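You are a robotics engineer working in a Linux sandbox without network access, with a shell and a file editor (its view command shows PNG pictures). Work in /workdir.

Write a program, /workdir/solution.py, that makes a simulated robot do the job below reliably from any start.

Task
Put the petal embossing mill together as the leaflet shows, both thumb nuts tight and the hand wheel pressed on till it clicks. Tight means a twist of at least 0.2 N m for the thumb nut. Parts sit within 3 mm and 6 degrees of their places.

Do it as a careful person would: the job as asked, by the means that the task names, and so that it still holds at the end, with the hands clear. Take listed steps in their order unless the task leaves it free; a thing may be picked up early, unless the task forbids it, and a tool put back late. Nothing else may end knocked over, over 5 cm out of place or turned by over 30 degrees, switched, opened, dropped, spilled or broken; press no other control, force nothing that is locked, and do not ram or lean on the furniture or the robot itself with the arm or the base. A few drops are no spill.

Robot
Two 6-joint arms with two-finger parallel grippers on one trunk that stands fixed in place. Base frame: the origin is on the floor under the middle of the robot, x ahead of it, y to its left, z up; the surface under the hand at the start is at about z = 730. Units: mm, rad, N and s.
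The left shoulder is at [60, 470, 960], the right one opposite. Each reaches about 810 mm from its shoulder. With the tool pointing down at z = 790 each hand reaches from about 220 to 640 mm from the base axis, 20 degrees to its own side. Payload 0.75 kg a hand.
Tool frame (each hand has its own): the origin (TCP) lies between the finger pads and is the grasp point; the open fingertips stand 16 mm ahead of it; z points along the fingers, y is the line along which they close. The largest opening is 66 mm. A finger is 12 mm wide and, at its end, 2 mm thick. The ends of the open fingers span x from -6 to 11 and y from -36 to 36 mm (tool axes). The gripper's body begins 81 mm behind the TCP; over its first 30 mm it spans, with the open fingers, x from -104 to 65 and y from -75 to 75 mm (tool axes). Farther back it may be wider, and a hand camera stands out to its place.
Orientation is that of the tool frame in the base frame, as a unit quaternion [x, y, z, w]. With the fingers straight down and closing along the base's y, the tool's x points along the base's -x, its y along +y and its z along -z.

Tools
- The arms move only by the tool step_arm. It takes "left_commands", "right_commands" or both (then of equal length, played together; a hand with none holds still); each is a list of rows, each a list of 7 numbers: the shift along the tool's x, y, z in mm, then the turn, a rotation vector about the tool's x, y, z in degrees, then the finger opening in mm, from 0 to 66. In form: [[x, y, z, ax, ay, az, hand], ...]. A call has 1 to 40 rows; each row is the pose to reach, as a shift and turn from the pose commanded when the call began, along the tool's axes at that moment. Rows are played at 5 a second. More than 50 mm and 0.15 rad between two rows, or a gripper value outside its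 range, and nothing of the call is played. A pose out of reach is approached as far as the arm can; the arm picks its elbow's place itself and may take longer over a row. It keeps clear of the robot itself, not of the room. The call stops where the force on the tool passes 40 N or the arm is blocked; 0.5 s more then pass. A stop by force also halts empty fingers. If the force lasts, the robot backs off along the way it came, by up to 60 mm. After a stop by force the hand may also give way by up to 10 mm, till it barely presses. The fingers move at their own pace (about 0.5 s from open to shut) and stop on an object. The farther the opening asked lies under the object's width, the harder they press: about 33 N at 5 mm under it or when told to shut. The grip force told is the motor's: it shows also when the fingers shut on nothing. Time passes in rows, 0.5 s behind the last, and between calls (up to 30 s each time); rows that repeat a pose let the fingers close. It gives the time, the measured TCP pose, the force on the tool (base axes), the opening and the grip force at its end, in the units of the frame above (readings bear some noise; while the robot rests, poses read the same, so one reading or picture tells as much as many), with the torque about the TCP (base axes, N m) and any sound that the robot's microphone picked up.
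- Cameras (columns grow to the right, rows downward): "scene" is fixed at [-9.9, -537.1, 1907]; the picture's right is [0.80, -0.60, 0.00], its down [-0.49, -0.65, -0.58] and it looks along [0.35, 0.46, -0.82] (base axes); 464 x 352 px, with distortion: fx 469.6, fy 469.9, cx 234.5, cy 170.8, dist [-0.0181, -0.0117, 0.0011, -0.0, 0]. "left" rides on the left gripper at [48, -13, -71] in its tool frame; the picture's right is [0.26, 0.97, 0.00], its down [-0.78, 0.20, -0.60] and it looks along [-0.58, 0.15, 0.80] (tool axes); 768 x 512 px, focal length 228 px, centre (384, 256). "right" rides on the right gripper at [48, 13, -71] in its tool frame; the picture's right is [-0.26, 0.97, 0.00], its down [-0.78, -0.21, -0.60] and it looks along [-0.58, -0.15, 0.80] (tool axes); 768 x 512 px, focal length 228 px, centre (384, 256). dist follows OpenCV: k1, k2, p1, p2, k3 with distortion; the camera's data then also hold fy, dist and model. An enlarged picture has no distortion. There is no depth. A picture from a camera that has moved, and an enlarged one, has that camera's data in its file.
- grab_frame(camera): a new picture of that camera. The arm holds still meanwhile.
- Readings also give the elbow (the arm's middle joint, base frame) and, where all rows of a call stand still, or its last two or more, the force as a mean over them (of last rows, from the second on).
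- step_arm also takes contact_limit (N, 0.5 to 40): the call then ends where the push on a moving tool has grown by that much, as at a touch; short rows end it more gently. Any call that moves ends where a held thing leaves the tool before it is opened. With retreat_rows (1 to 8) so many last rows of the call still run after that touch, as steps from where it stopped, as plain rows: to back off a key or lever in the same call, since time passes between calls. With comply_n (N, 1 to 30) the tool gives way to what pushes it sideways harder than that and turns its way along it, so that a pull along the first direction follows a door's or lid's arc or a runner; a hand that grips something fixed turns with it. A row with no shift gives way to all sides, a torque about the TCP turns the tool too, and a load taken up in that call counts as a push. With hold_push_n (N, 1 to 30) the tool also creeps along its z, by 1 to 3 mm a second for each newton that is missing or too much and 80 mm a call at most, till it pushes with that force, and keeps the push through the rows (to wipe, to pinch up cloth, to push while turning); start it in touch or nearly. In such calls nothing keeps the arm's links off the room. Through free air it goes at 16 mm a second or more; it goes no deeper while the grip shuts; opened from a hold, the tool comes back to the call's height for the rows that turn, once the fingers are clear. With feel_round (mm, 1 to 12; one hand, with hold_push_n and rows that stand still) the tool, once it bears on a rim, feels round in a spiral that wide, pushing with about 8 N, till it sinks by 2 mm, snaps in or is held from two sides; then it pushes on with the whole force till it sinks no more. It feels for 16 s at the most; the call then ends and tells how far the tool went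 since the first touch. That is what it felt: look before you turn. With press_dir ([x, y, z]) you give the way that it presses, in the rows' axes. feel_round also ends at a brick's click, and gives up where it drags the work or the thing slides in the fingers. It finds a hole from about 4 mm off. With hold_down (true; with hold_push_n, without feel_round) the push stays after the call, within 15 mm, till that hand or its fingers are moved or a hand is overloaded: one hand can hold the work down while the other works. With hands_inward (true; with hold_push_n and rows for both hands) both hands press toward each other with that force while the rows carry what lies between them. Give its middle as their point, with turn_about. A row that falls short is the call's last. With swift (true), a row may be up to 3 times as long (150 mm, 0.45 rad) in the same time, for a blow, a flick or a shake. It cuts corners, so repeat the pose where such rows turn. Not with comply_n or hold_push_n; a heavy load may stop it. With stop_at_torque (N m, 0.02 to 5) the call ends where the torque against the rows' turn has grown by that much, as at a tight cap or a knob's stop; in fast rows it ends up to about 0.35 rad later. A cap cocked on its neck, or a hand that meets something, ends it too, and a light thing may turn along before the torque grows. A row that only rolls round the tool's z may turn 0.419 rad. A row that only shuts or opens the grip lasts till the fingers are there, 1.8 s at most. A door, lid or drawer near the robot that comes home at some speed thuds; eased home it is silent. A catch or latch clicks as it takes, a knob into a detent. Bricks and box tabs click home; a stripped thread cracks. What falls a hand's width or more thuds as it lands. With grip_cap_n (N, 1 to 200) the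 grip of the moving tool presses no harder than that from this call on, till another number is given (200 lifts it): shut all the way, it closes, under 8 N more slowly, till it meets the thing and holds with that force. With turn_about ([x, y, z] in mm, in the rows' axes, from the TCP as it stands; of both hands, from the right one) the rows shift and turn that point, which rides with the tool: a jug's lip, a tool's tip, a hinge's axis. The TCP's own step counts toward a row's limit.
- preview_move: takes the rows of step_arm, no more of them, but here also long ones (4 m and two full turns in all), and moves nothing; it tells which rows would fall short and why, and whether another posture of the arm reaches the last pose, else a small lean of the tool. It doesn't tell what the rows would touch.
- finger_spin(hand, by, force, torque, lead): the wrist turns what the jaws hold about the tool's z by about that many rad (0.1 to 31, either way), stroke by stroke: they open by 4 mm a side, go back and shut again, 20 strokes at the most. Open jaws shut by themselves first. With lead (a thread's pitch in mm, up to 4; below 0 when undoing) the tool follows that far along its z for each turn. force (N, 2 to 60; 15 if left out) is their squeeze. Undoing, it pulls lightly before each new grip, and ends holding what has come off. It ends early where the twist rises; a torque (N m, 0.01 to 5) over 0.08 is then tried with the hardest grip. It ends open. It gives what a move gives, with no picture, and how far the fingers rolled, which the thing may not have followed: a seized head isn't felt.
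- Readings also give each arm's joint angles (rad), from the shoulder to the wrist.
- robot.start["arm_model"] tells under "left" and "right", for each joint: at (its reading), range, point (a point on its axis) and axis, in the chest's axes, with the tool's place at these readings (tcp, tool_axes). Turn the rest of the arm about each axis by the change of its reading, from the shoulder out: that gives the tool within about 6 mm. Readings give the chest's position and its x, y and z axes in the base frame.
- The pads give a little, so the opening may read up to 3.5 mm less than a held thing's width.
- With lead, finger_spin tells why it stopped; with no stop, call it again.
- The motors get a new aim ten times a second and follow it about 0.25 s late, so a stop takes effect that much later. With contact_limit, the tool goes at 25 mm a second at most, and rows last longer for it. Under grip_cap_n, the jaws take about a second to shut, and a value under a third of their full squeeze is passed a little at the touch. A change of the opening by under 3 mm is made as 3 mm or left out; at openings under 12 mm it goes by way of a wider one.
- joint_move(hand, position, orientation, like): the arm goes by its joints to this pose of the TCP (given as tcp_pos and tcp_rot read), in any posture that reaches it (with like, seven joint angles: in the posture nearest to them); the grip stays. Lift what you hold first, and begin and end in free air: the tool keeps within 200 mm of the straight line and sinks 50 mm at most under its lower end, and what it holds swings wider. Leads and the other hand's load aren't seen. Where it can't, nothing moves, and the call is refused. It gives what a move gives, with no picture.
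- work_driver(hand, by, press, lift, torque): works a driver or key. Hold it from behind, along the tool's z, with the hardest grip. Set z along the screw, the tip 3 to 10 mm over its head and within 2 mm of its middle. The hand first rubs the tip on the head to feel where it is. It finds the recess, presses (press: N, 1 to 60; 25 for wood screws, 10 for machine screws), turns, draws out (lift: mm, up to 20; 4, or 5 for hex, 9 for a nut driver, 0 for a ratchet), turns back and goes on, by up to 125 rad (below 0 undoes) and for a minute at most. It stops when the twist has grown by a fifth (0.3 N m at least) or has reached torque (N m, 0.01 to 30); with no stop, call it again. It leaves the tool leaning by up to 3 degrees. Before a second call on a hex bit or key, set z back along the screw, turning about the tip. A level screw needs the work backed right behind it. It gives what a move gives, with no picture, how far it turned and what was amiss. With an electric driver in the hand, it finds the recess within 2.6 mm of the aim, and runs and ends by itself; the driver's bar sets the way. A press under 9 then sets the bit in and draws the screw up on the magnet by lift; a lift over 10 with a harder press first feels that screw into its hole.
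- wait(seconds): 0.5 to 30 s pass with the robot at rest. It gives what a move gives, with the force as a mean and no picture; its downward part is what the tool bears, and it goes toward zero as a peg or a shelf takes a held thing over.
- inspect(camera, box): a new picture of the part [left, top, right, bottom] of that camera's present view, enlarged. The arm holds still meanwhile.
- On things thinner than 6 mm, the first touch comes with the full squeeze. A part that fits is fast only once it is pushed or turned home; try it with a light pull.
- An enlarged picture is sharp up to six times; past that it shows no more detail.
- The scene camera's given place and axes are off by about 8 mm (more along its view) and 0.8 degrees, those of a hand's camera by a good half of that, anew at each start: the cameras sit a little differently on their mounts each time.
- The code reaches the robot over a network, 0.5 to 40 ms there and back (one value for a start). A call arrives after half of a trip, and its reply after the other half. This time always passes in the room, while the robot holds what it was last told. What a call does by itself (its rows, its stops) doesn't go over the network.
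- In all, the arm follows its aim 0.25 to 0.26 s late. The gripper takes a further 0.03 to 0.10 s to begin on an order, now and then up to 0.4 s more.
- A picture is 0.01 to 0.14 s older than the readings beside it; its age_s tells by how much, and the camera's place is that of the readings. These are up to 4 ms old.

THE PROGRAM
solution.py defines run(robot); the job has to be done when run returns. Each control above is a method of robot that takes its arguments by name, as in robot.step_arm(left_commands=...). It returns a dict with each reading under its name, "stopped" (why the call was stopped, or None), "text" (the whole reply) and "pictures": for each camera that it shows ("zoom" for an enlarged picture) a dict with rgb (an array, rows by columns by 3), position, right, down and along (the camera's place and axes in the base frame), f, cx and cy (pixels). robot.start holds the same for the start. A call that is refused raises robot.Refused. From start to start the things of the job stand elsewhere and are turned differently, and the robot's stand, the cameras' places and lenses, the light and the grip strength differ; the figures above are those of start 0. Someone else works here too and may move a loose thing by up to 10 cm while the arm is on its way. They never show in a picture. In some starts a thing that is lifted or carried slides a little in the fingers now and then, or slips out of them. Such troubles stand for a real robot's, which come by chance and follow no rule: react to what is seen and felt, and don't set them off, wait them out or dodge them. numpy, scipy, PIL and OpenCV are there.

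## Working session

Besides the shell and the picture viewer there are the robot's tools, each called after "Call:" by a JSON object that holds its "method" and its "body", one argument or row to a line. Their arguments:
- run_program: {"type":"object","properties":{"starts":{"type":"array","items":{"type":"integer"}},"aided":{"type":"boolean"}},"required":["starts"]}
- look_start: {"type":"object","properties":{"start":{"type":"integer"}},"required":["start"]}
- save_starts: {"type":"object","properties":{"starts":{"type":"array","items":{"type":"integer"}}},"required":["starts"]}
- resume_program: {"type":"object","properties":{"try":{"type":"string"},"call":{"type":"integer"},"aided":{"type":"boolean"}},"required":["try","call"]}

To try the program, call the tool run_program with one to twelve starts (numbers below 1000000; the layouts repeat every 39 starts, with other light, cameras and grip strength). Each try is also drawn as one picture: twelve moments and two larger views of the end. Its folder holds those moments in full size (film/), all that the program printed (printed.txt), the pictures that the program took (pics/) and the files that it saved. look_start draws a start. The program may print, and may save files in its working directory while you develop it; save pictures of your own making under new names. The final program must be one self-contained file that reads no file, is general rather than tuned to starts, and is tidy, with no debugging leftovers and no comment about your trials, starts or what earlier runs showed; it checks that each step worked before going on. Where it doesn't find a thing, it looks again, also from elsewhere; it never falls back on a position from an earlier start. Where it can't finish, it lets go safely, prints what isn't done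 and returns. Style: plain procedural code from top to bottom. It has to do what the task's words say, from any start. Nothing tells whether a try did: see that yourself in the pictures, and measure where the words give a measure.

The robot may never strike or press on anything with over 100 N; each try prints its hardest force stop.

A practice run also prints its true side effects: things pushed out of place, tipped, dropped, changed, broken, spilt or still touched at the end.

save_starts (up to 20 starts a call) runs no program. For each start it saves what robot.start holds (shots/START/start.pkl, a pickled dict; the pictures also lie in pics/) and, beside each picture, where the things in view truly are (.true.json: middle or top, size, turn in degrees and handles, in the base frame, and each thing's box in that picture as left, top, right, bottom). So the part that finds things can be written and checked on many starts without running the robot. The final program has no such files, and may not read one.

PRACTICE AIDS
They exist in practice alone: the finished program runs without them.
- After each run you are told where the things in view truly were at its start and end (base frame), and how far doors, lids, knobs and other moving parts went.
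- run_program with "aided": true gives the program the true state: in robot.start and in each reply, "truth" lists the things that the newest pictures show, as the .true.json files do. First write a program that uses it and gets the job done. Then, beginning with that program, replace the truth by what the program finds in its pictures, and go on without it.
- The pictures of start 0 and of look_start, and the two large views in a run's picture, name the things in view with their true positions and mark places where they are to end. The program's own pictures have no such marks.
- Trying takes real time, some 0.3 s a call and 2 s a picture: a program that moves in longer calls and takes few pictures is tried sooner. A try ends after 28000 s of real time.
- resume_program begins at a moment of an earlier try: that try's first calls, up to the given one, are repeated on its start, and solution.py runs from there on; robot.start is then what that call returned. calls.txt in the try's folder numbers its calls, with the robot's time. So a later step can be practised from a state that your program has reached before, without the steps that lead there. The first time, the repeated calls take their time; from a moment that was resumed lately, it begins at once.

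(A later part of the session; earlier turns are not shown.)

```bash
cd /workdir && ls && wc -l src/*.py && cat build.sh && cat src/a_geom.py src/b_models.py
```

```text
__pycache__
build.sh
dev
pics
runs
shots
solution.py
src
start0
   152 src/a_geom.py
   252 src/b_models.py
   184 src/c_vision.py
   280 src/d_motion.py
   396 src/e_world.py
   174 src/f_plan.py
   260 src/g_steps.py
    64 src/h_finish.py
    48 src/y_debug.py
    36 src/z_exp10.py
    38 src/z_exp4.py
    41 src/z_exp5.py
    39 src/z_exp6.py
    65 src/z_exp7.py
    45 src/z_exp8.py
    26 src/z_exp9.py
    23 src/z_test1.py
    19 src/z_test2.py
  2142 total
#!/bin/bash
# usage: build.sh z_file
cd /workdir/src; cat [a-h]_*.py y_debug.py $1 > ../solution.py; python -m py_compile ../solution.py && wc -l ../solution.py
"""Assembles the petal embossing mill with two arms, guided by the hand cameras.

Every part has an edge model that is fitted to the pictures. The frame serves as the
calibration target for the arms, a grasp search finds a way from where a part lies to
its seat, and the last millimetres are steered by seeing part and frame in one picture.
Mill coordinates: origin on the board under the rollers, x away from the feed socket,
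y along the rollers away from the hand wheel. Units: mm, rad, N.
"""
from types import SimpleNamespace as Record

import cv2
import numpy as np
from scipy.spatial import ConvexHull
from scipy.spatial.transform import Rotation

DEG = np.pi / 180
X, Y, Z = np.eye(3)


class Trouble(Exception):
    """A step did not go as planned."""


# ---------------------------------------------------------------- poses

def unit(v):
    return np.asarray(v, float) / np.linalg.norm(v, axis=-1, keepdims=True)


def turn(v):
    """Rotation matrices from rotation vectors."""
    v = np.asarray(v, float)
    return Rotation.from_rotvec(v.reshape(-1, 3)).as_matrix().reshape(v.shape + (3,))


def rotvec(R):
    return Rotation.from_matrix(R[..., :3, :3].reshape(-1, 3, 3)).as_rotvec().reshape(R.shape[:-2] + (3,))


def pose(R=np.eye(3), p=np.zeros(3)):
    T = np.zeros(np.broadcast_shapes(np.shape(R)[:-2], np.shape(p)[:-1]) + (4, 4))
    T[..., :3, :3], T[..., :3, 3], T[..., 3, 3] = R, p, 1
    return T


def shift(p):
    return pose(p=p)


def spin(v):
    return pose(turn(v))


def inv(T):
    R = T[..., :3, :3].swapaxes(-1, -2)
    return pose(R, -(R @ T[..., :3, 3:])[..., 0])


def carry(T, points):
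    return np.asarray(points, float) @ T[..., :3, :3].swapaxes(-1, -2) + T[..., None, :3, 3]


def nudge(T, d, centre):
    """T turned by d[3:] about a centre and shifted by d[:3]."""
    R = turn(d[3:])
    return pose(R, centre - R @ centre + d[:3]) @ T


def gap(A, B):
    """The shift and turn that lead from pose A to pose B, in the axes they are given in."""
    return np.r_[B[:3, 3] - A[:3, 3], rotvec(B[:3, :3] @ A[:3, :3].T)]


def between(A, B, s):
    d, s = gap(A, B), np.asarray(s, float)[..., None]
    return pose(turn(s * d[3:]) @ A[:3, :3], A[:3, 3] + s * d[:3])


def arc(T, centre, angle):
    """Poses that take T round an upright axis through centre, at most six degrees apart."""
    return shift(centre) @ spin(np.outer(np.linspace(0, angle, int(abs(angle) / (6 * DEG)) + 2), Z)) @ shift(-centre) @ T


def align(a, b):
    """The shortest turn from direction a to direction b."""
    c = np.cross(a, b)
    return turn(c / (np.linalg.norm(c) + 1e-12) * np.arctan2(np.linalg.norm(c), a @ b))


def pointing(yaw, tilt=0.0, roll=0.0):
    """Tool axes with the fingers down, leaning by tilt toward the compass direction yaw."""
    return turn(np.multiply.outer(yaw, Z)) @ turn(np.multiply.outer(np.pi - tilt, Y)) @ turn(np.multiply.outer(roll, Z))


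# ---------------------------------------------------------------- arm kinematics

SIDE = {'left': 1, 'right': -1}
UPPER, FORE, HAND, KINK = 305.9, 300.0, 199.7, 0.1974
LIMIT_LOW = np.array([-3.03, -1.79, 0.3, -3.03, 0.04, -3.04])
LIMIT_HIGH = np.array([3.03, 1.215, 3.08, 3.03, 2.18, 3.04])
JOINT_LOW = LIMIT_LOW + [0.1, 0.1, 0.22, 0.1, 0.15, 0.1]
JOINT_HIGH = LIMIT_HIGH - [0.1, 0.03, 0.1, 0.1, 0.08, 0.1]
CAMERA_MOUNT = {'left': pose(turn(np.array([-31.16, -23.98, 72.4]) * DEG), [48.0, -12.6, -70.8]),
                'right': pose(turn(np.array([-25.69, -33.39, 100.79]) * DEG), [48.0, 12.9, -70.6])}


def shoulder(h):
    return np.array([60.0, 470.0 * SIDE[h], 960.0])


def links(h, q):
    """Joint axes, elbow, wrist and tool pose for joint angles q."""
    s, q = SIDE[h], np.moveaxis(np.asarray(q, float), -1, 0)[..., None]
    waist = turn(-s * q[0] * Z)
    upper = waist @ turn((q[1] + KINK) * Y)
    fore = upper @ turn((q[2] - KINK) * Y) @ turn(-s * q[3] * Z)
    tool = fore @ turn(q[4] * Y) @ turn(-s * q[5] * Z)
    elbow = shoulder(h) + UPPER * upper[..., 2]
    wrist = elbow + FORE * fore[..., 2]
    axes = np.stack([-s * waist[..., 2], waist[..., 1], waist[..., 1], -s * fore[..., 2], fore[..., 1], -s * tool[..., 2]], -2)
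    return axes, elbow, wrist, pose(tool, wrist + HAND * tool[..., 2])


def forward(h, q):
    return links(h, q)[3]


def lever_arms(h, q):
    """How the tool's position changes with each joint."""
    axes, elbow, wrist, T = links(h, q)
    return np.cross(axes, T[:3, 3] - np.array([shoulder(h), shoulder(h), elbow, elbow, wrist, wrist])).T


def backward(h, T):
    """Joint angles for tool poses; out of reach, the elbow comes out straight."""
    s = SIDE[h]
    w = T[..., :3, 3] - HAND * T[..., :3, 2] - shoulder(h)
    bend = np.arccos(np.clip(((w * w).sum(-1) - UPPER ** 2 - FORE ** 2) / (2 * UPPER * FORE), -1, 1))
    azimuth = np.arctan2(w[..., 1], w[..., 0])
    lean = np.arctan2(np.hypot(w[..., 0], w[..., 1]), w[..., 2]) - np.arctan2(FORE * np.sin(bend), UPPER + FORE * np.cos(bend))
    M = turn(np.multiply.outer(-lean - bend, Y)) @ turn(np.multiply.outer(-azimuth, Z)) @ T[..., :3, :3]
    return np.stack([-s * azimuth, lean - KINK, bend + KINK, -s * np.arctan2(M[..., 1, 2], M[..., 0, 2]),
                     np.arccos(np.clip(M[..., 2, 2], -1, 1)), -s * np.arctan2(M[..., 2, 1], -M[..., 2, 0])], -1)


def weight_torques(h, q, load=0.0):
    """Torques (N m) that the arm's weight and a load (kg) put on the joints."""
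    axes, elbow, wrist, T = links(h, q)
    base = shoulder(h) + 0 * elbow
    pivots = np.stack([base, base, elbow, elbow, wrist, wrist], -2)
    masses = [(0.8, (base + elbow) / 2, 2), (0.9, (elbow + wrist) / 2, 3), (1.0, wrist + 80 * T[..., :3, 2], 6), (load, T[..., :3, 3], 6)]
    return sum(-0.00981 * m * np.cross(axes, at[..., None, :] - pivots)[..., 2] * (np.arange(6) < n) for m, at, n in masses)


# ---------------------------------------------------------------- shapes, built from convex pieces

def box(x0, x1, y0, y1, z0, z1):
    return np.array([[x, y, z] for x in (x0, x1) for y in (y0, y1) for z in (z0, z1)], float)


def ring(r, z, n=32, x=0.0, y=0.0):
    a = np.arange(n) * 2 * np.pi / n
    return np.c_[x + r * np.cos(a), y + r * np.sin(a), np.full(n, float(z))]


def lathe(profile, n=32, x=0.0, y=0.0):
    return np.vstack([ring(r, z, n, x, y) for r, z in profile])


def prism(outline, axis, a, b):
    return np.vstack([np.insert(np.array(outline, float), axis, v, axis=1) for v in (a, b)])


def along_y(points):
    return points[:, [0, 2, 1]]


def distance(model, points):
    """How far points lie outside a shape; below zero inside it."""
    return np.maximum.reduceat(points @ model.planes[:, :3].T + model.planes[:, 3], model.first, axis=1).min(1)


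def solid(pieces):
    planes = [np.unique(ConvexHull(P).equations.round(5), axis=0) for P in pieces]
    corners = np.vstack(pieces)
    low, high = corners.min(0), corners.max(0)
    return Record(pieces=pieces, planes=np.vstack(planes), first=np.cumsum([0] + [len(p) for p in planes[:-1]]),
                  corners=corners, low=low, high=high, centre=(low + high) / 2,
                  radius=np.linalg.norm(corners - (low + high) / 2, axis=1).max())


def shape(pieces, holes=(), step=1.5):
    """A solid with samples along its edges. Shallow edges count only where they form the outline."""
    model, rows = solid(pieces), []
    for P in pieces:
        hull = ConvexHull(P)
        for i, neighbours in enumerate(hull.neighbors):
            for corner, j in enumerate(neighbours):
                n1, n2 = hull.equations[i, :3], hull.equations[j, :3]
                a, b = P[np.delete(hull.simplices[i], corner)]
                length = np.linalg.norm(b - a)
                if j > i and n1 @ n2 < 0.9999 and length > 0.3:
                    n = max(1, round(length / step))
                    rest = np.r_[(b - a) / length, n1, n2, n1 @ n2 > np.cos(20 * DEG), length / n]
                    rows.append(np.c_[a + np.outer((np.arange(n) + 0.5) / n, b - a), np.tile(rest, (n, 1))])
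    E = np.vstack(rows)
    u, v = E[:, 6:9], np.cross(E[:, 3:6], E[:, 6:9])
    inside = sum(distance(model, E[:, :3] + 0.12 * (np.cos(a) * u + np.sin(a) * v)) < 0
                 for a in (np.arange(24) + 0.5) * np.pi / 12)
    E = E[(inside < 23) & ((inside != 12) | (E[:, 12] > 0))]
    for rim, normal in holes:
        chord = rim - np.roll(rim, 1, 0)
        rest = np.tile(np.r_[normal, normal, 0], (len(rim), 1))
        E = np.vstack([E, np.c_[rim - chord / 2, unit(chord), rest, np.linalg.norm(chord, axis=1)]])
    model.at, model.tangent, model.n1, model.n2 = E[:, :3], E[:, 3:6], E[:, 6:9], E[:, 9:12]
    model.shallow, model.length = E[:, 12] > 0, E[:, 13]
    model.skin = model.at[np.unique(np.round(model.at / 6), axis=0, return_index=True)[1]]
    return model


CHEEK_Y, STUD_X, CHEEK_TOP, BRIDGE_TOP, THREAD_TOP, STUD_TOP = 62.1, 19.0, 116.1, 124.1, 130.0, 135.0


def frame_shape():
    arc = np.arange(0, 91, 15) * DEG
    corner = np.array([[np.cos(u) * np.cos(v), np.sin(u) * np.cos(v), np.sin(v)] for u in arc[::6] for v in arc])
    pieces = [np.vstack([[-14, 0, 7.85] + s * ([61.4, 73.4, 5.25] + 2.6 * corner) for s in box(-1, 1, -1, 1, -1, 1)])]
    for s in (1, -1):
        y0, y1 = s * (CHEEK_Y - 6), s * (CHEEK_Y + 6)
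        pieces.append(box(-28, 28, y0, y1, 15.7, 52.9))
        for u in (1, -1):
            pieces.append(box(u * 5.4, u * 28, y0, y1, 52.9, 64.4))
            pieces.append(np.vstack([box(u * 10.05, u * 28, y0, y1, 64.4, 113),
                                     box(u * 12, u * 28, y0 + s * 1.45, y1 - s * 1.45, CHEEK_TOP, CHEEK_TOP)]))
        pieces.append(lathe([(2.9, CHEEK_TOP), (2.9, STUD_TOP - 0.8), (2.1, STUD_TOP)], 24, s * STUD_X, s * CHEEK_Y))
        wall = np.array([[0, 15.7], [0, 59.9], [-0.2, 59.9], [-4.06, 57.7], [-4.06, 15.7]])
        pieces.append(prism((wall + [8.35, 0]) * [s, 1] - [56.2, 0], 1, -14.45, 14.45))
        pieces.append(prism((wall + [14.45, 0]) * [s, 1], 0, -64.55, -47.85))
    return shape(pieces, step=2)


def block_shape(height, notch=None):
    pieces = [prism([[s * 9.55, 0], [s * 9.55, height], [s * 6.4, height], [s * 6.4, 2.5], [s * 7.9, 0]], 0, u * 9.7, u * 14.1)
              for s in (1, -1) for u in (1, -1)]
    pieces.append(box(-9.7, 9.7, -9.55, 9.55, 0, notch or height))
    if notch:
        pieces += [prism([[u * 9.7, notch], [u * 5.38, notch], [u * 5.38, height - 2], [u * 6.9, height], [u * 9.7, height]],
                         1, -9.55, 9.55) for u in (1, -1)]
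    return shape(pieces, step=1)


def roller_shape(radius, bevel, collar, long_end=None):
    pieces = [lathe([(radius - bevel, -35), (radius, -35 + bevel), (radius, 35 - bevel), (radius - bevel, 35)], 36)]
    for s, end in ((1, 73), (-1, long_end or 73)):
        pieces.append(lathe([(8, s * 35), (8, s * (collar - 0.5)), (7.5, s * collar)], 24))
        pieces.append(lathe([(5, s * collar), (5, s * (end - 1)), (4, s * end)], 24))
    if long_end:
        pieces.append(lathe([(7, -74), (7, -77)], 24))
    return shape([along_y(P) for P in pieces], step=2)


def nut_shape():
    return shape([lathe([(12.8, 5), (13.27, 5.45), (13.27, 14.55), (12.8, 15)]), lathe([(7, 0), (7, 5)])],
                 [(ring(3.33, 15, 24), Z), (ring(3.33, 0, 24), -Z)], step=1)


def wheel_shape():
    return shape([along_y(lathe([(25.3, -31), (27.1, -29), (27.1, -18.2), (25.3, -16.2)], 48)),
                  along_y(lathe([(10, -16.2), (10, -0.8), (9.2, 0)]))], [(along_y(ring(r, 0, 24)), Y) for r in (6.8,)])


def feed_shape():
    return shape([box(-25.3, 25.3, -29, 29, 30.9, 35.5), box(-4.15, 4.15, -10, 10, 0, 30.9)]
                 + [box(-25.3, 25.3, s * 27.6, s * 29, 35.5, 44) for s in (1, -1)])


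def bridge_shape():
    return shape([box(-28, 28, -76, 76, 0, 8)],
                 [(ring(4, z, 24, s * STUD_X, s * CHEEK_Y), n) for s in (1, -1) for z, n in ((8, Z), (0, -Z))], step=2)


# ---------------------------------------------------------------- the gripper, in tool axes

PAD = np.array([3.5, 0, 9.0])
FINGER = [np.array([[-0.7, 0, 14.1], [9.3, 0, 14.4], [-0.7, 1.6, 14.1], [9.3, 1.6, 14.4],
                    [-20, 5.4, -40], [19.9, 5.4, -40], [-20, 25.8, -40], [19.9, 25.8, -40]]),
          box(-21, 31, 5.4, 27, -81, -40)]
BODY = [box(-22, 32, -75, 75, -112, -81), box(36, 67, -30, 30, -92, -62), box(-108, -58, -24, 24, -135, -94),
        box(-60, 36, -30, 30, -200, -108)]


def finger_shape(opening, pieces=1):
    return shape([(P + [0, opening / 2 - 0.1, 0]) * [1, s, 1] for s in (1, -1) for P in FINGER[:pieces]], step=1.2)


def gripper(opening, body_pieces):
    return solid([(P + [0, opening / 2, 0]) * [1, s, 1] for s in (1, -1) for P in FINGER] + BODY[:body_pieces])


def surface(corners, step):
    """Points spread over a piece whose eight corners are given as two rectangles."""
    counts = [int(np.ceil(np.abs(corners[k::2 * k] - corners[::2 * k]).max() / step)) + 1 for k in (4, 2, 1)]
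    grid = np.stack(np.meshgrid(*[np.linspace(0, 1, n) for n in counts]), -1).reshape(-1, 3)
    grid = grid[((grid == 0) | (grid == 1)).any(1)]
    weights = np.prod([np.where(box(0, 1, 0, 1, 0, 1)[:, k], grid[:, k:k + 1], 1 - grid[:, k:k + 1]) for k in range(3)], 0)
    return weights @ corners


def finger_slice(z0, z1):
    ends = [FINGER[0][:4] + (FINGER[0][4:] - FINGER[0][:4]) * (14.2 - z) / 54.2 for z in (z0, z1)]
    return np.vstack(ends)


FINGER_SKIN = np.vstack([surface(finger_slice(15.5, -8), 4), surface(finger_slice(-13, -40), 9), surface(FINGER[1], 14)])
BODY_SKIN = np.vstack([surface(P, 21) for P in BODY])


def hand_skin(opening):
    """Points on the hand, and the room that each of them should have to spare."""
    finger = FINGER_SKIN + [0, opening / 2, 0]
    points = np.vstack([finger, finger * [1, -1, 1], BODY_SKIN])
    return points, np.interp(points[:, 2], [-85, -40, 0], [7, 2.5, 0])


# ---------------------------------------------------------------- the parts

def turns_about(axis, n):
    return spin(np.outer(np.arange(n) * 2 * np.pi / n, axis))


def grasps(model, pinches):
    """Tool poses in the part's axes for pinches (point, closing axis, width, cost), from all sides."""
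    poses, widths, costs = [], [], []
    for point, axis, width, cost in pinches:
        for way in (axis, -axis):
            across = np.roll(axis, 1)
            G = pose(np.c_[np.cross(way, across), way, across], point) @ turns_about(Y, 48) @ shift(-PAD)
            points, spare = hand_skin(width + 5)
            room = (distance(model, carry(G, points).reshape(-1, 3)).reshape(len(G), -1) - spare).min(1)
            G = G[room > 1]
            poses.append(G)
            widths += [width] * len(G)
            costs += [cost] * len(G)
    return np.concatenate(poses), np.array(widths), np.array(costs, float)


def resting(model, downs):
    """Poses in which the part lies on the plane z = 0, one for each face nearest to the given directions."""
    faces = ConvexHull(model.corners).equations
    chosen = [faces[np.argmax(faces[:, :3] @ unit(d))] for d in downs]
    poses = [pose(align(f[:3] + 1e-7 * X, -Z), [0, 0, -f[3]]) for f in chosen]
    return np.array([shift(-carry(T, [model.centre])[0] * [1, 1, 0]) @ T for T in poses])


def kind(name, model, colours, same, downs, pinches, entry, gate, axis=0 * X, steady=1, way=-Z, lifted=0.0, mass=0.03,
         twin=None, crisp=1.0):
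    """What is known of a part: its looks, the turns that leave it the same, how it lies and how it is held.

    It goes into its seat along way: entry mm before the seat it is still clear of the mill, and from gate mm
    on it must be in line. A round part has an axis. So many of its rests are steady enough to lay it down in.
    On its holder it lies lifted mm high. Turned end over end about the point twin, it looks almost the same.
    crisp tells how well its edges show.
    """
    G, widths, costs = grasps(model, pinches)
    return Record(name=name, model=model, colours=colours, same=same, rests=resting(model, downs), grasps=G, widths=widths,
                  costs=costs, entry=entry, gate=gate, axis=axis, steady=steady, way=way, lifted=lifted, mass=mass, crisp=crisp,
                  twins=[] if twin is None else [nudge(np.eye(4), np.r_[0, 0, 0, np.pi * X], np.array(twin))])


def part_kinds():
    half = turns_about(Z, 2)
    round_y = turns_about(Y, 24)
    roller_pinches = [([0, y, 0], X, 33.2, abs(y) / 12) for y in (0, -12, 12)]
    sides = [-Z, Y, X, Z]
    kinds = [
        kind('rubber roller', roller_shape(16.7, 1, 55, 92), ('dark', 'pale'), round_y, [-Z], roller_pinches, 66, 17, Y,
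             lifted=7, mass=0.15, twin=[0, 0, 0]),
        kind('bearing block', block_shape(33, 22.4), ('pale',), half, sides,
             [([0, 0, 16], Y, 19.1, 0), ([0, 0, 17], X, 28.2, 0.6), ([0, 0, 25], X, 28.2, 0.7), ([0, 7, 16.5], Z, 33, 1.5),
              ([0, -7, 16.5], Z, 33, 1.5)], 50, 53, steady=3, twin=[0, 0, 16.5]),
        kind('brass roller', roller_shape(16.4, 0.3, 51.7), ('gold', 'pale'), np.concatenate([round_y, half[1] @ round_y]),
             [-Z], roller_pinches, 30, 15, Y, lifted=7, mass=0.3),
        kind('pressure block', block_shape(16), ('red',), half, sides,
             [([0, 0, 11.5], Y, 19.1, 0), ([0, 0, 10], X, 28.2, 0.6), ([0, 0, 8], Y, 19.1, 0.8), ([0, 0, 8], Z, 16, 1)],
             17, 20, steady=3, twin=[0, 0, 8]),
        kind('bridge plate', bridge_shape(), ('pale',), half, [-Z],
             [([0, y, 4.5], X, 56, abs(y) / 15) for y in (0, -15, 15)] + [([0, 0, 7.5], X, 56, 2)], 19, 23, lifted=10, mass=0.15),
        kind('thumb nut', nut_shape(), ('gold',), turns_about(Z, 24), [-Z, Z, X], [([0, 0, 10.5], Y, 26.4, 0)], 6, 9, Z,
             steady=3, mass=0.05, crisp=0.8),
        kind('hand wheel', wheel_shape(), ('dark',), round_y, [-Y, -Z, Y - 0.9 * Z],
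             [([0, -23.6, 0], X, 54.4, 0), ([0, -23.6, 20], Y, 14.8, 0.8)], 16, 20, Y, way=Y, lifted=7, mass=0.08, crisp=0.78),
        kind('feed table', feed_shape(), ('pale',), half, [-Z, X - 0.7 * Z, Y - 0.7 * Z, Z],
             [([x, 0, 37.5], Y, 58, abs(x) / 20) for x in (0, -10)] + [([0, 0, 34.5], X, 50.6, 0.8)], 31, 35, mass=0.08)]
    return {k.name: k for k in kinds}


SEATS = [('rubber roller', [0, 0, 57.9]),
         ('bearing block', [0, CHEEK_Y, 66.4]), ('bearing block', [0, -CHEEK_Y, 66.4]),
         ('brass roller', [0, 0, 93.8]),
         ('pressure block', [0, CHEEK_Y, 99.4]), ('pressure block', [0, -CHEEK_Y, 99.4]),
         ('bridge plate', [0, 0, CHEEK_TOP]),
         ('thumb nut', [STUD_X, CHEEK_Y, THREAD_TOP]), ('thumb nut', [-STUD_X, -CHEEK_Y, THREAD_TOP]),
         ('hand wheel', [0, -77, 57.9]),
         ('feed table', [-56.2, 0, 29.0])]
```

```bash
cd /workdir && cat src/c_vision.py src/d_motion.py
```

```text
# ---------------------------------------------------------------- fitting shapes to pictures

def view(picture, camera):
    smooth = cv2.GaussianBlur(np.sqrt(picture['rgb'].astype(np.float32) + 8) * 16, (0, 0), 0.8)
    return Record(rgb=picture['rgb'], smooth=smooth, size=np.array(smooth.shape[1::-1]), f=picture['f'],
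                  c=np.array([picture['cx'], picture['cy']]) - 0.5, camera=camera, eye=camera[:3, 3], maps={})


def project(V, points):
    x = (points - V.eye) @ V.camera[:3, :3]
    return V.f * x[:, :2] / np.maximum(x[:, 2:], 1) + V.c, x


def on_plane(V, pixels, z):
    """Where the rays through pixels meet a level plane."""
    rays = np.c_[(np.reshape(pixels, (-1, 2)) - V.c) / V.f, np.ones(np.size(pixels) // 2)] @ V.camera[:3, :3].T
    return V.eye + rays * (z - V.eye[2]) / np.minimum(rays[:, 2:], -1e-3)


def hidden(model, T, eye, points, grow):
    """Which points a shape hides from the eye."""
    eye, points = carry(inv(T), [eye])[0], carry(inv(T), points)
    rays = unit(points - eye)
    near = np.flatnonzero(np.linalg.norm(np.cross(rays, model.centre - eye), axis=1) < model.radius + 3)
    normals, offsets = model.planes[:, :3], model.planes[:, 3] - grow
    a, b = points[near] @ normals.T + offsets, normals @ eye + offsets
    t = a / (a - b + 1e-9)
    enter = np.maximum.reduceat(np.where(a > 0, np.where(b > 0, 2, t), 0), model.first, axis=1)
    leave = np.minimum.reduceat(np.where((b > 0) & (a <= 0), t, 1), model.first, axis=1)
    result = np.zeros(len(points), bool)
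    result[near] = (enter < leave).any(1)
    return result


def visible(V, model, T, others, most=1200):
    """The edge samples of a shape that should show in a view. others lists the (shape, pose) that may hide them."""
    to_eye = carry(inv(T), [V.eye])[0] - model.at
    a, b = (to_eye * model.n1).sum(1), (to_eye * model.n2).sum(1)
    points = carry(T, model.at)
    pixels, x = project(V, points)
    i = np.flatnonzero(np.where(model.shallow, a * b < 0, np.maximum(a, b) > 0) & (x[:, 2] > 15)
                       & (pixels > 3).all(1) & (pixels < V.size - 4).all(1))
    i = i[::len(i) // most + 1]
    for other, U, grow in [(model, T, -0.05)] + [(m, U, 0.7) for m, U in others]:
        i = i[~hidden(other, U, V.eye, points[i], grow)]
    return i


def traces(V, model, T, i):
    """Edge samples in space and in the picture, with their normals and lengths there."""
    points = carry(T, model.at[i])
    pixels, x = project(V, points)
    along = project(V, points + 0.1 * model.tangent[i] @ T[:3, :3].T)[0] - pixels
    length = np.linalg.norm(along, axis=1) + 1e-9
    return points, x, pixels, along[:, ::-1] * [-1, 1] / length[:, None], 10 * length * model.length[i]


def edges_across(V, pixels, normals, reach):
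    """Offsets and strengths of the picture's edges along each normal."""
    s = np.arange(-reach - 1, reach + 2)
    grids = [(pixels + k * normals[:, ::-1] * [1, -1])[:, None] + s[:, None] * normals[:, None] for k in (-1.5, 0, 1.5)]
    profile = sum(cv2.remap(V.smooth, g.astype(np.float32), None, cv2.INTER_LINEAR, borderMode=cv2.BORDER_REPLICATE) for g in grids) / 3
    slope = np.linalg.norm(profile[:, 2:] - profile[:, :-2], axis=2) / 2
    before, here, after = slope[:, :-2], slope[:, 1:-1], slope[:, 2:]
    peak = (here >= before) & (here > after)
    where = s[2:-2] + np.where(peak, 0.5 * (before - after) / np.minimum(before - 2 * here + after, -1e-6), 0)
    return where, peak * here ** 2 / (here ** 2 + 16) * np.clip(here - 1, 0, 1)


def belief(T, shifts, turns, axes=np.eye(3)):
    """A pose with its uncertainty: mm and degrees along the given axes."""
    weights = [axes * np.broadcast_to(sd, 3) ** -2.0 @ axes.T for sd in (np.array(shifts, float), np.array(turns) * DEG)]
    return Record(T=T, weight=np.block([[weights[0], np.zeros((3, 3))], [np.zeros((3, 3)), weights[1]]]))


def refine(views, model, T, prior, others, widths=(6, 4, 2.5, 1.5, 1.2)):
    """Pull a shape's edges onto those of the pictures. The score is the share of edges found;
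    the evidence also grows with their number.
    """
    for width in widths:
        centre, rows = carry(T, [model.centre])[0], []
        for V in views:
            i = visible(V, model, T, others)
            if len(i) > 5:
                points, x, pixels, n, length = traces(V, model, T, i)
                g = (V.f / x[:, 2:] * np.c_[n, -(n * x[:, :2]).sum(1) / x[:, 2]]) @ V.camera[:3, :3].T
                rows.append((np.c_[g, np.cross(points - centre, g)], length, *edges_across(V, pixels, n, int(3 * width + 2))))
        if not rows:
            return Record(T=T, score=0.0, evidence=0.0, weight=prior.weight)
        J, length, where, strength = map(np.concatenate, zip(*rows))
        drift, d = gap(prior.T @ shift(model.centre), T @ shift(model.centre)), np.zeros(6)
        for _ in range(6):
            match = strength * np.exp(-(where - (J @ d)[:, None]) ** 2 / (2 * width ** 2))
            total = match.sum(1)
            k = np.minimum(length, 8) / 8 * total / (total + 0.15) * 0.3 / width ** 2
            weight = J.T @ (k[:, None] * J) + prior.weight
            d = np.linalg.solve(weight, J.T @ (k * (match * where).sum(1) / (total + 1e-9)) - prior.weight @ drift)
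        T = nudge(T, d, centre)
    return Record(T=T, score=match.max(1) @ length / length.sum(), evidence=(match.max(1) - 0.4) @ length, weight=weight)


def edge_maps(V, scale):
    """Edge strength for twelve directions, in a reduced picture."""
    if scale not in V.maps:
        small = cv2.resize(V.smooth, None, fx=1 / scale, fy=1 / scale, interpolation=cv2.INTER_AREA)
        gx, gy = cv2.Sobel(small, -1, 1, 0) / 8, cv2.Sobel(small, -1, 0, 1) / 8
        xx, yy, xy = (gx * gx).sum(2), (gy * gy).sum(2), (gx * gy).sum(2)
        angle, strength = np.arctan2(2 * xy, xx - yy), (xx + yy) / (xx + yy + 25)
        maps = [strength * np.maximum(np.cos(angle - k * np.pi / 6), 0) ** 2 for k in range(12)]
        V.maps[scale] = np.array([np.pad(cv2.GaussianBlur(m, (0, 0), 0.9), 1) for m in maps], np.float32)
    return V.maps[scale]


def sweep(V, model, poses, reach, others, keep=3):
    """Slide each pose over the picture by up to reach mm; gives the poses that match best."""
    found, scale = [], None
    for T in poses:
        i = visible(V, model, T, others, 350)
        if len(i) < 12:
            continue
        points, x, pixels, n, length = traces(V, model, T, i)
        middle = x.mean(0)
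        scale = scale or int(np.clip(round(max(reach, 6) * V.f / middle[2] / 11), 1, 8))
        maps, steps = edge_maps(V, scale), min(int(reach * V.f / middle[2] / scale) + 1, 20)
        s = np.arange(-steps, steps + 1)
        j = np.searchsorted(np.cumsum(length), np.linspace(0, length.sum(), 150, endpoint=False))
        direction = np.round(np.arctan2(n[j, 1], n[j, 0]) * 12 / np.pi).astype(int) % 12
        u, v = np.round((pixels[j] + 0.5) / scale + 0.5).astype(int).T[:, :, None, None]
        votes = maps[direction[:, None, None], np.clip(v + s[:, None], 0, maps.shape[1] - 1),
                     np.clip(u + s, 0, maps.shape[2] - 1)].mean(0)
        for row, column in np.argwhere((votes == cv2.dilate(votes, np.ones((5, 5)))) & (votes > 0.88 * votes.max()))[:3]:
            ray = unit(middle / middle[2] + np.array([s[column], s[row], 0]) * scale / V.f)
            found.append((votes[row, column], shift(V.camera[:3, :3] @ (ray * np.linalg.norm(middle) - middle)) @ T))
    return [T for _, T in sorted(found, key=lambda f: -f[0])[:keep]]


def silhouette(V, shapes, grow=0):
    mask = np.zeros(V.size[::-1], np.uint8)
    for model, T in shapes:
        for P in model.pieces:
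            pixels, x = project(V, carry(T, P))
            if (x[:, 2] > 1).sum() > 2 and x[:, 2].min() > -25:
                cv2.fillConvexPoly(mask, cv2.convexHull(np.clip(pixels, -9000, 9000).round().astype(np.int32)), 1)
    return (cv2.dilate(mask, np.ones((2 * grow + 1,) * 2)) if grow else mask) > 0


def chroma(rgb):
    light = np.log(cv2.GaussianBlur(rgb.astype(np.float32), (0, 0), 0.8) + 6)
    return np.dstack([light[..., 0] - light[..., 1], light[..., 2] - light[..., 1], light.max(2)])


def board_tint(rgb, otherwise):
    tint = chroma(rgb)[::3, ::3]
    purple = (tint[..., 1] > 0.08) & (np.abs(tint[..., 0] - 0.15) < 0.25) & (tint[..., 2] > 4)
    return np.median(tint[purple], 0) if purple.mean() > 0.03 else otherwise


def colours(V):
    """Masks of the colours that matter, judged against the purple of the board."""
    if 'colours' not in V.maps:
        red, blue, light = np.moveaxis(chroma(V.rgb) - board_tint(V.rgb, V.tint), 2, 0)
        grey = (red + 0.2 * blue < -0.075) & (red > -0.3) & (blue < -0.16) & (blue > -0.55)
        gold = (red < 0.45) & ((blue < -1.02) | ((blue < -0.7) & (red < 0)))
        n, glare = cv2.connectedComponents(cv2.dilate((V.rgb.min(2) > 225).astype(np.uint8), np.ones((5, 5))))
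        gold |= (glare > 0) & (np.bincount(glare[gold], minlength=n) > 2 * np.sqrt(np.bincount(glare.ravel(), minlength=n)))[glare]
        V.maps['colours'] = dict(
            teal=red < -0.35, red=(red > 0.45) & (blue > -0.9), gold=gold, pale=grey & (light > -0.45),
            dark=(light < -0.5) & (np.abs(red + 0.05) < 0.2) & (blue > -0.5) & (grey | (light < -0.8)),
            wood=(blue < -0.42) & (red > 0.03) & (red < 0.45) & ~gold, board=(blue > -0.13) & (np.abs(red) < 0.15) & (light > -0.8))
    return V.maps['colours']


def coverage(V, model, T, names, others):
    """How much of a shape's outline has its colours, how much of a rim round it has them too, and how much is in view."""
    whole = silhouette(V, [(model, T)])
    depth = np.linalg.norm(carry(T, [model.centre])[0] - V.eye)
    probes = carry(T, model.centre + 0.9 * (model.skin[::len(model.skin) // 40 + 1] - model.centre))
    clear = ~silhouette(V, [(m, U) for m, U in others if hidden(m, U, V.eye, probes, 0).any()], 2)
    mask = np.any([colours(V)[n] for n in names], 0)
    rim = cv2.dilate(whole.astype(np.uint8), np.ones((2 * int(3 * V.f / depth) + 3,) * 2)).astype(bool) & ~whole & clear
    inside = whole & clear
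    return mask[inside].sum() / (inside.sum() + 1), mask[rim].sum() / (rim.sum() + 1), inside.sum() / (whole.sum() + 1)


# ---------------------------------------------------------------- what the robot knows

W = Record()
TABLE_Z, BOARD_THICKNESS, WIDE_OPEN = 730.0, 9.0, 66.0
STAND = solid([box(-300, 182, -640, 640, 780, 836)] + [lathe([(85, 836), (70, 1000)], 8, 60, 470 * s) for s in (1, -1)])


def camera_pose(h, q, offsets):
    return forward(h, q + offsets[:6]) @ pose(turn(offsets[9:]), offsets[6:9]) @ W.arms[h].mount


def offsets_of(h, state=None):
    """The calibration of an arm: six joint offsets, then the shift and turn of its hand."""
    return (W.state if state is None else state)[:12] if h == 'left' else (W.state if state is None else state)[12:24]


def frame_pose(state=None):
    state = W.state if state is None else state
    return pose(turn(state[27] * Z), state[24:27])


def tool_pose(h, q=None):
    offsets = offsets_of(h)
    return forward(h, (W.arms[h].q if q is None else q) + offsets[:6]) @ pose(turn(offsets[9:]), offsets[6:9])


def joints_for(h, T):
    offsets = offsets_of(h)
    return backward(h, T @ inv(pose(turn(offsets[9:]), offsets[6:9]))) - offsets[:6]


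def in_reach(q):
    return ((q > JOINT_LOW) & (q < JOINT_HIGH)).all(-1)


def seated_shapes():
    return [(t.kind.model, frame_pose() @ t.seat) for t in W.things if t.seat is not None]


def loose_shapes(skip=None):
    return [(t.kind.model, t.T) for t in W.things if t.seat is None and t is not skip and not any(t is a.held for a in W.arms.values())]


def mill_shapes():
    return [(W.frame, frame_pose())] + seated_shapes() if W.frame_known else []


def obstacles(skip=None):
    return W.fixed + W.holders + mill_shapes() + loose_shapes(skip)


def clearance(points, spare, shapes, far=25.0):
    """For each row of points, the least room to the shapes, up to far."""
    room = np.full(len(points), far)
    spare = np.broadcast_to(spare, points.shape[1])
    row_low, row_high = points.min(1), points.max(1)
    for model, T in shapes:
        corners = carry(T, box(*np.c_[model.low, model.high].ravel()))
        low, high = corners.min(0) - far, corners.max(0) + far
        rows = np.flatnonzero(((row_high > low) & (row_low < high)).all(1))
        r, c = np.nonzero(((points[rows] > low) & (points[rows] < high)).all(2))
        for k in range(0, len(r), 20000):
            i, j = rows[r[k:k + 20000]], c[k:k + 20000]
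            np.minimum.at(room, i, distance(model, carry(inv(T), points[i, j])) - spare[j])
    return room


def hand_room(h, q, opening, shapes):
    """The room that hand and forearm have in the postures q. The thin studs are tested against the hand's body."""
    points, spare = hand_skin(opening)
    _, elbow, wrist, _ = links(h, q + offsets_of(h)[:6])
    T = tool_pose(h, q)
    forearm = wrist[:, None] + np.linspace(0, 0.5, 5)[:, None] * (elbow - wrist)[:, None] - 38 * Z
    room = clearance(np.concatenate([carry(T, points), forearm], 1), np.r_[spare, np.full(5, 15)], shapes)
    if any(model is W.frame for model, _ in shapes):
        studs = carry(inv(T) @ frame_pose(), np.array([[s * STUD_X, s * CHEEK_Y, STUD_TOP - 3] for s in (1, -1)]))
        room = np.minimum(room, distance(gripper(opening, 4), studs.reshape(-1, 3)).reshape(-1, 2).min(1) - 6)
    return room


def free_room(h, q, opening, shapes):
    """The room that the hand has together with what it holds."""
    arm = W.arms[h]
    room = hand_room(h, q, opening, shapes)
    if arm.held:
        room = np.minimum(room, clearance(carry(tool_pose(h, q) @ arm.grip, arm.held.kind.model.skin), 0, shapes))
    return room


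# ---------------------------------------------------------------- moving

DROOP = np.array([0, -0.17, -0.04, -1.0, -0.8, 0]) * DEG
FRICTION = np.array([0.11, 0.6, 0.31, 0.15, 0.07, 0.13]) * DEG
FRICTION_BY_LOAD = np.array([0, 0.066, 0, 0, 0, 0]) * DEG
RUN_UP = np.array([0.2, 0.7, 0.5, 0.3, 0.5, 0.3]) * DEG


def take_in(reply):
    """Note the readings of a reply. The coarse joint angles are sharpened by the tool's position."""
    for h, arm in W.arms.items():
        q = np.delete(reply[h + '_joint angles'], 2)
        J = lever_arms(h, q)
        arm.q = q + J.T @ np.linalg.solve(J @ J.T + 350 ** 2 * np.eye(3), reply[h + '_tcp_pos'] - forward(h, q)[:3, 3])
        arm.opening, arm.force, arm.torque = reply[h + '_opening'], np.array(reply[h + '_ft_force']), np.array(reply[h + '_wrist_torque'])
    W.reply = reply #D
    return reply


def lead(h, q, way):
    """How far the aim must lie from q for the soft joints to stop there when they come from the given sides."""
    arm = W.arms[h]
    torques = weight_torques(h, q, arm.held.kind.mass if arm.held else 0.0)
    return DROOP * torques + way * (FRICTION + FRICTION_BY_LOAD * np.abs(torques)) + np.where(way > 0, *arm.trim)


def command(h, aim):
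    """Send the joints to an aim. This is the more exact way to move, and it leaves the aim known."""
    T = forward(h, aim)
    try:
        reply = W.robot.joint_move(hand=h, position=T[:3, 3].tolist(), like=np.insert(aim, 2, 0).tolist(),
                                   orientation=Rotation.from_matrix(T[:3, :3]).as_quat().tolist())
    except W.robot.Refused as refusal:
        raise Trouble(f'the {h} arm cannot move so: {refusal}')
    W.arms[h].aim = aim
    return take_in(reply)


def anchor(h):
    """Let the arm rest where it stands."""
    arm = W.arms[h]
    arm.goal = arm.q
    command(h, arm.q + (lead(h, arm.q, np.ones(6)) + lead(h, arm.q, -np.ones(6))) / 2)


def check_stop(h, reply):
    """Any stop is a trouble, but for one at a torque that was asked for."""
    if reply['stopped']:
        log('stopped', reply['stopped'], W.arms[h].force, W.arms[h].torque, W.arms[h].q) #D
        anchor(h)
        if 'torque grew' not in reply['stopped']:
            raise Trouble(f'the {h} arm was stopped: {reply["stopped"]}')


def step(h, q, way, learn=0.0):
    """A short move to the posture q, each joint going the given way. The allowance learns this share of the miss."""
    arm = W.arms[h]
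    arm.goal, arm.way = q, way
    check_stop(h, command(h, q + lead(h, q, way)))
    note_drive(h, learn) #D
    J = lever_arms(h, q) * FRICTION ** 0.5
    miss = 0.25 * (q - arm.q) + 0.75 * FRICTION ** 0.5 * (np.linalg.pinv(J) @ lever_arms(h, q) @ (q - arm.q))
    arm.trim = np.clip(arm.trim + learn * np.clip(miss, -0.6 * DEG, 0.6 * DEG) * np.array([way > 0, way < 0]), -0.9 * DEG, 0.9 * DEG)


def drive(h, path, **options):
    """Take the arm through the postures of path, one a row, making up for droop and friction."""
    arm = W.arms[h]
    aims, last, moved = [arm.aim], arm.q, np.zeros(6, bool)
    for q in path:
        going = np.abs(q - last) > 0.02 * DEG
        arm.way, last, moved = np.where(going, np.sign(q - last), arm.way), np.where(going, q, last), moved | going
        aim = np.where(moved, last + lead(h, last, arm.way), arm.aim)
        row = gap(forward(h, aims[-1]), forward(h, aim))
        n = int(max(np.linalg.norm(row[:3]) / 46, np.linalg.norm(row[3:]) / 0.14)) + 1
        aims += list(np.linspace(aims[-1], aim, n + 1)[1:])
    for k in range(1, len(aims), 40):
        steps = inv(forward(h, arm.aim)) @ forward(h, np.array(aims[k:k + 40]))
        rows = np.c_[steps[:, :3, 3], rotvec(steps) / DEG, np.full(len(steps), arm.fingers)]
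        reply = take_in(W.robot.step_arm(**{h + '_commands': rows.tolist()}, **options))
        arm.aim, arm.goal = aims[k:k + 40][-1], last
        check_stop(h, reply)
        if reply['stopped']:
            break
    return reply


def path_length(h, q):
    T = forward(h, q)
    turns = np.linalg.norm(rotvec(inv(T[:-1]) @ T[1:]), axis=1)
    steps = np.max([np.linalg.norm(np.diff(T[:, :3, 3], axis=0), axis=1), 270 * turns, 200 * np.abs(np.diff(q, axis=0)).max(1)], 0)
    return np.r_[0, np.cumsum(steps)]


def follow(h, q, speed, **options):
    """Go along a finely spaced path at up to speed mm a row, starting and ending gently."""
    s, marks = path_length(h, q), [0.0]
    while marks[-1] < s[-1]:
        marks.append(marks[-1] + min(speed, 1.2 + 1.5 * marks[-1], 8 + 0.8 * (s[-1] - marks[-1])))
    marks = s[-1] * (1 - np.array(marks[-2::-1] or [0]) / (marks[-1] + 1e-9))
    return drive(h, np.array([np.interp(marks, s, joint) for joint in q.T]).T, **options)


def line(h, A, B, n=15):
    """Postures along a straight line between two tool poses."""
    q = joints_for(h, between(A, B, np.linspace(0, 1, n)))
    if not ((q > LIMIT_LOW) & (q < LIMIT_HIGH))[1:].all() or np.abs(np.diff(q, axis=0)).max() > 0.5:
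        raise Trouble(f'the {h} arm cannot reach there')
    return q


def glide(h, T, speed=12, **options):
    return follow(h, line(h, tool_pose(h), T), speed, **options)


def arrive(h, T, way, within):
    """Bring the tool to within so many mm of the line through T along way, with every joint ready to go on along it."""
    if np.linalg.norm(gap(tool_pose(h), T)[:3]) > 16:
        glide(h, shift(-6 * way) @ T)
    q, beyond = line(h, T, shift(8 * way) @ T, 2)
    sides = np.where(beyond >= q, 1, -1)
    for attempt in range(6):
        run_up = q - sides * RUN_UP
        back = np.where(np.abs(run_up - W.arms[h].q) > 0.1 * DEG, np.sign(run_up - W.arms[h].q), -sides)
        step(h, run_up, back, 0.6 * (attempt > 0))
        step(h, q, sides, 0.6 if attempt > 1 else 0.9)
        miss = gap(tool_pose(h), T)
        log('   arrive', miss[:3], miss[3:] / DEG) #D
        if np.linalg.norm(np.cross(miss[:3], way)) < within * (1 + attempt / 7) and abs(miss[:3] @ way) < 1 + within:
            break


def advance(h, offset):
    """Go on from the last goal by a short offset. Gives how far the tool then lags behind."""
    arm = W.arms[h]
    end = shift(offset) @ tool_pose(h, arm.goal)
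    before, q = line(h, shift(-unit(offset)) @ end, end, 2)
    way = np.where(np.abs(q - before) > 0.02 * DEG, np.sign(q - before), arm.way)
    aim = arm.aim + q - arm.goal + lead(h, q, way) - lead(h, arm.goal, arm.way)
    arm.goal, arm.way = q, way
    check_stop(h, command(h, aim))
    note_drive(h, 0) #D
    log('   advance', offset, 'miss', gap(tool_pose(h), end)[:3], gap(tool_pose(h), end)[3:] / DEG, 'force', arm.force) #D
    return gap(tool_pose(h), end)[:3] @ unit(offset)


def set_fingers(h, opening, **options):
    W.arms[h].fingers = float(np.clip(opening, 0, WIDE_OPEN))
    return drive(h, [W.arms[h].q] * 2, **options)


def route(h, goal):
    """A path to the posture goal that keeps clear of everything known, lifted no higher than need be."""
    start, opening = W.arms[h].q, max(W.arms[h].opening, W.arms[h].fingers)

    def lifted(q, height):
        raised = np.clip(joints_for(h, shift(height * Z) @ tool_pose(h, q)), JOINT_LOW, JOINT_HIGH)
        return raised if np.abs(raised - q).max() < 1.2 else q - [0, height / 500, 0, 0, 0, 0]

    heights = (0, 35, 80, 140, 220)
    ways = [[start, lifted(start, a), lifted((start + goal) / 2, m), lifted(goal, b), goal]
            for a in heights for b in heights for m in {(a + b) / 2, max(a, b) + 70}]
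    paths = [np.vstack([np.linspace(p, q, int(np.abs(q - p).max() / 0.03) + 1, endpoint=False) for p, q in zip(w, w[1:])] + [goal])
             for w in ways]
    shapes = obstacles() + W.leaflet + W.unseen
    ends, best = free_room(h, np.array([start, goal]), opening, shapes), (-np.inf, None)
    for path, s in sorted(((p, path_length(h, p)) for p in paths), key=lambda c: c[1][-1]):
        need = np.minimum(18, np.minimum(ends[0] + 0.15 * s, ends[1] + 0.15 * (s[-1] - s)) - 1.5)
        margin = (free_room(h, path, opening, shapes) - need).min()
        if margin > best[0]:
            best = margin, path
        if margin > 0:
            break
    if best[0] < -5:
        raise Trouble(f'the {h} arm has no free way')
    return best[1]


def home(h):
    return joints_for(h, pose(pointing(0.0, 0.2), [340, 445 * SIDE[h], 1010]))


def travel(h, goal, alone=True):
    """Take the arm to a posture. The other arm gets out of the way first, unless it has work there."""
    other = W.arms[h].other
    if alone and np.abs(W.arms[other].q - home(other)).max() > 0.2:
        follow(other, route(other, home(other)), 40)
    if np.abs(goal - W.arms[h].q).max() > 0.003:
        follow(h, route(h, goal), 30 if W.arms[h].held else 40)
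```

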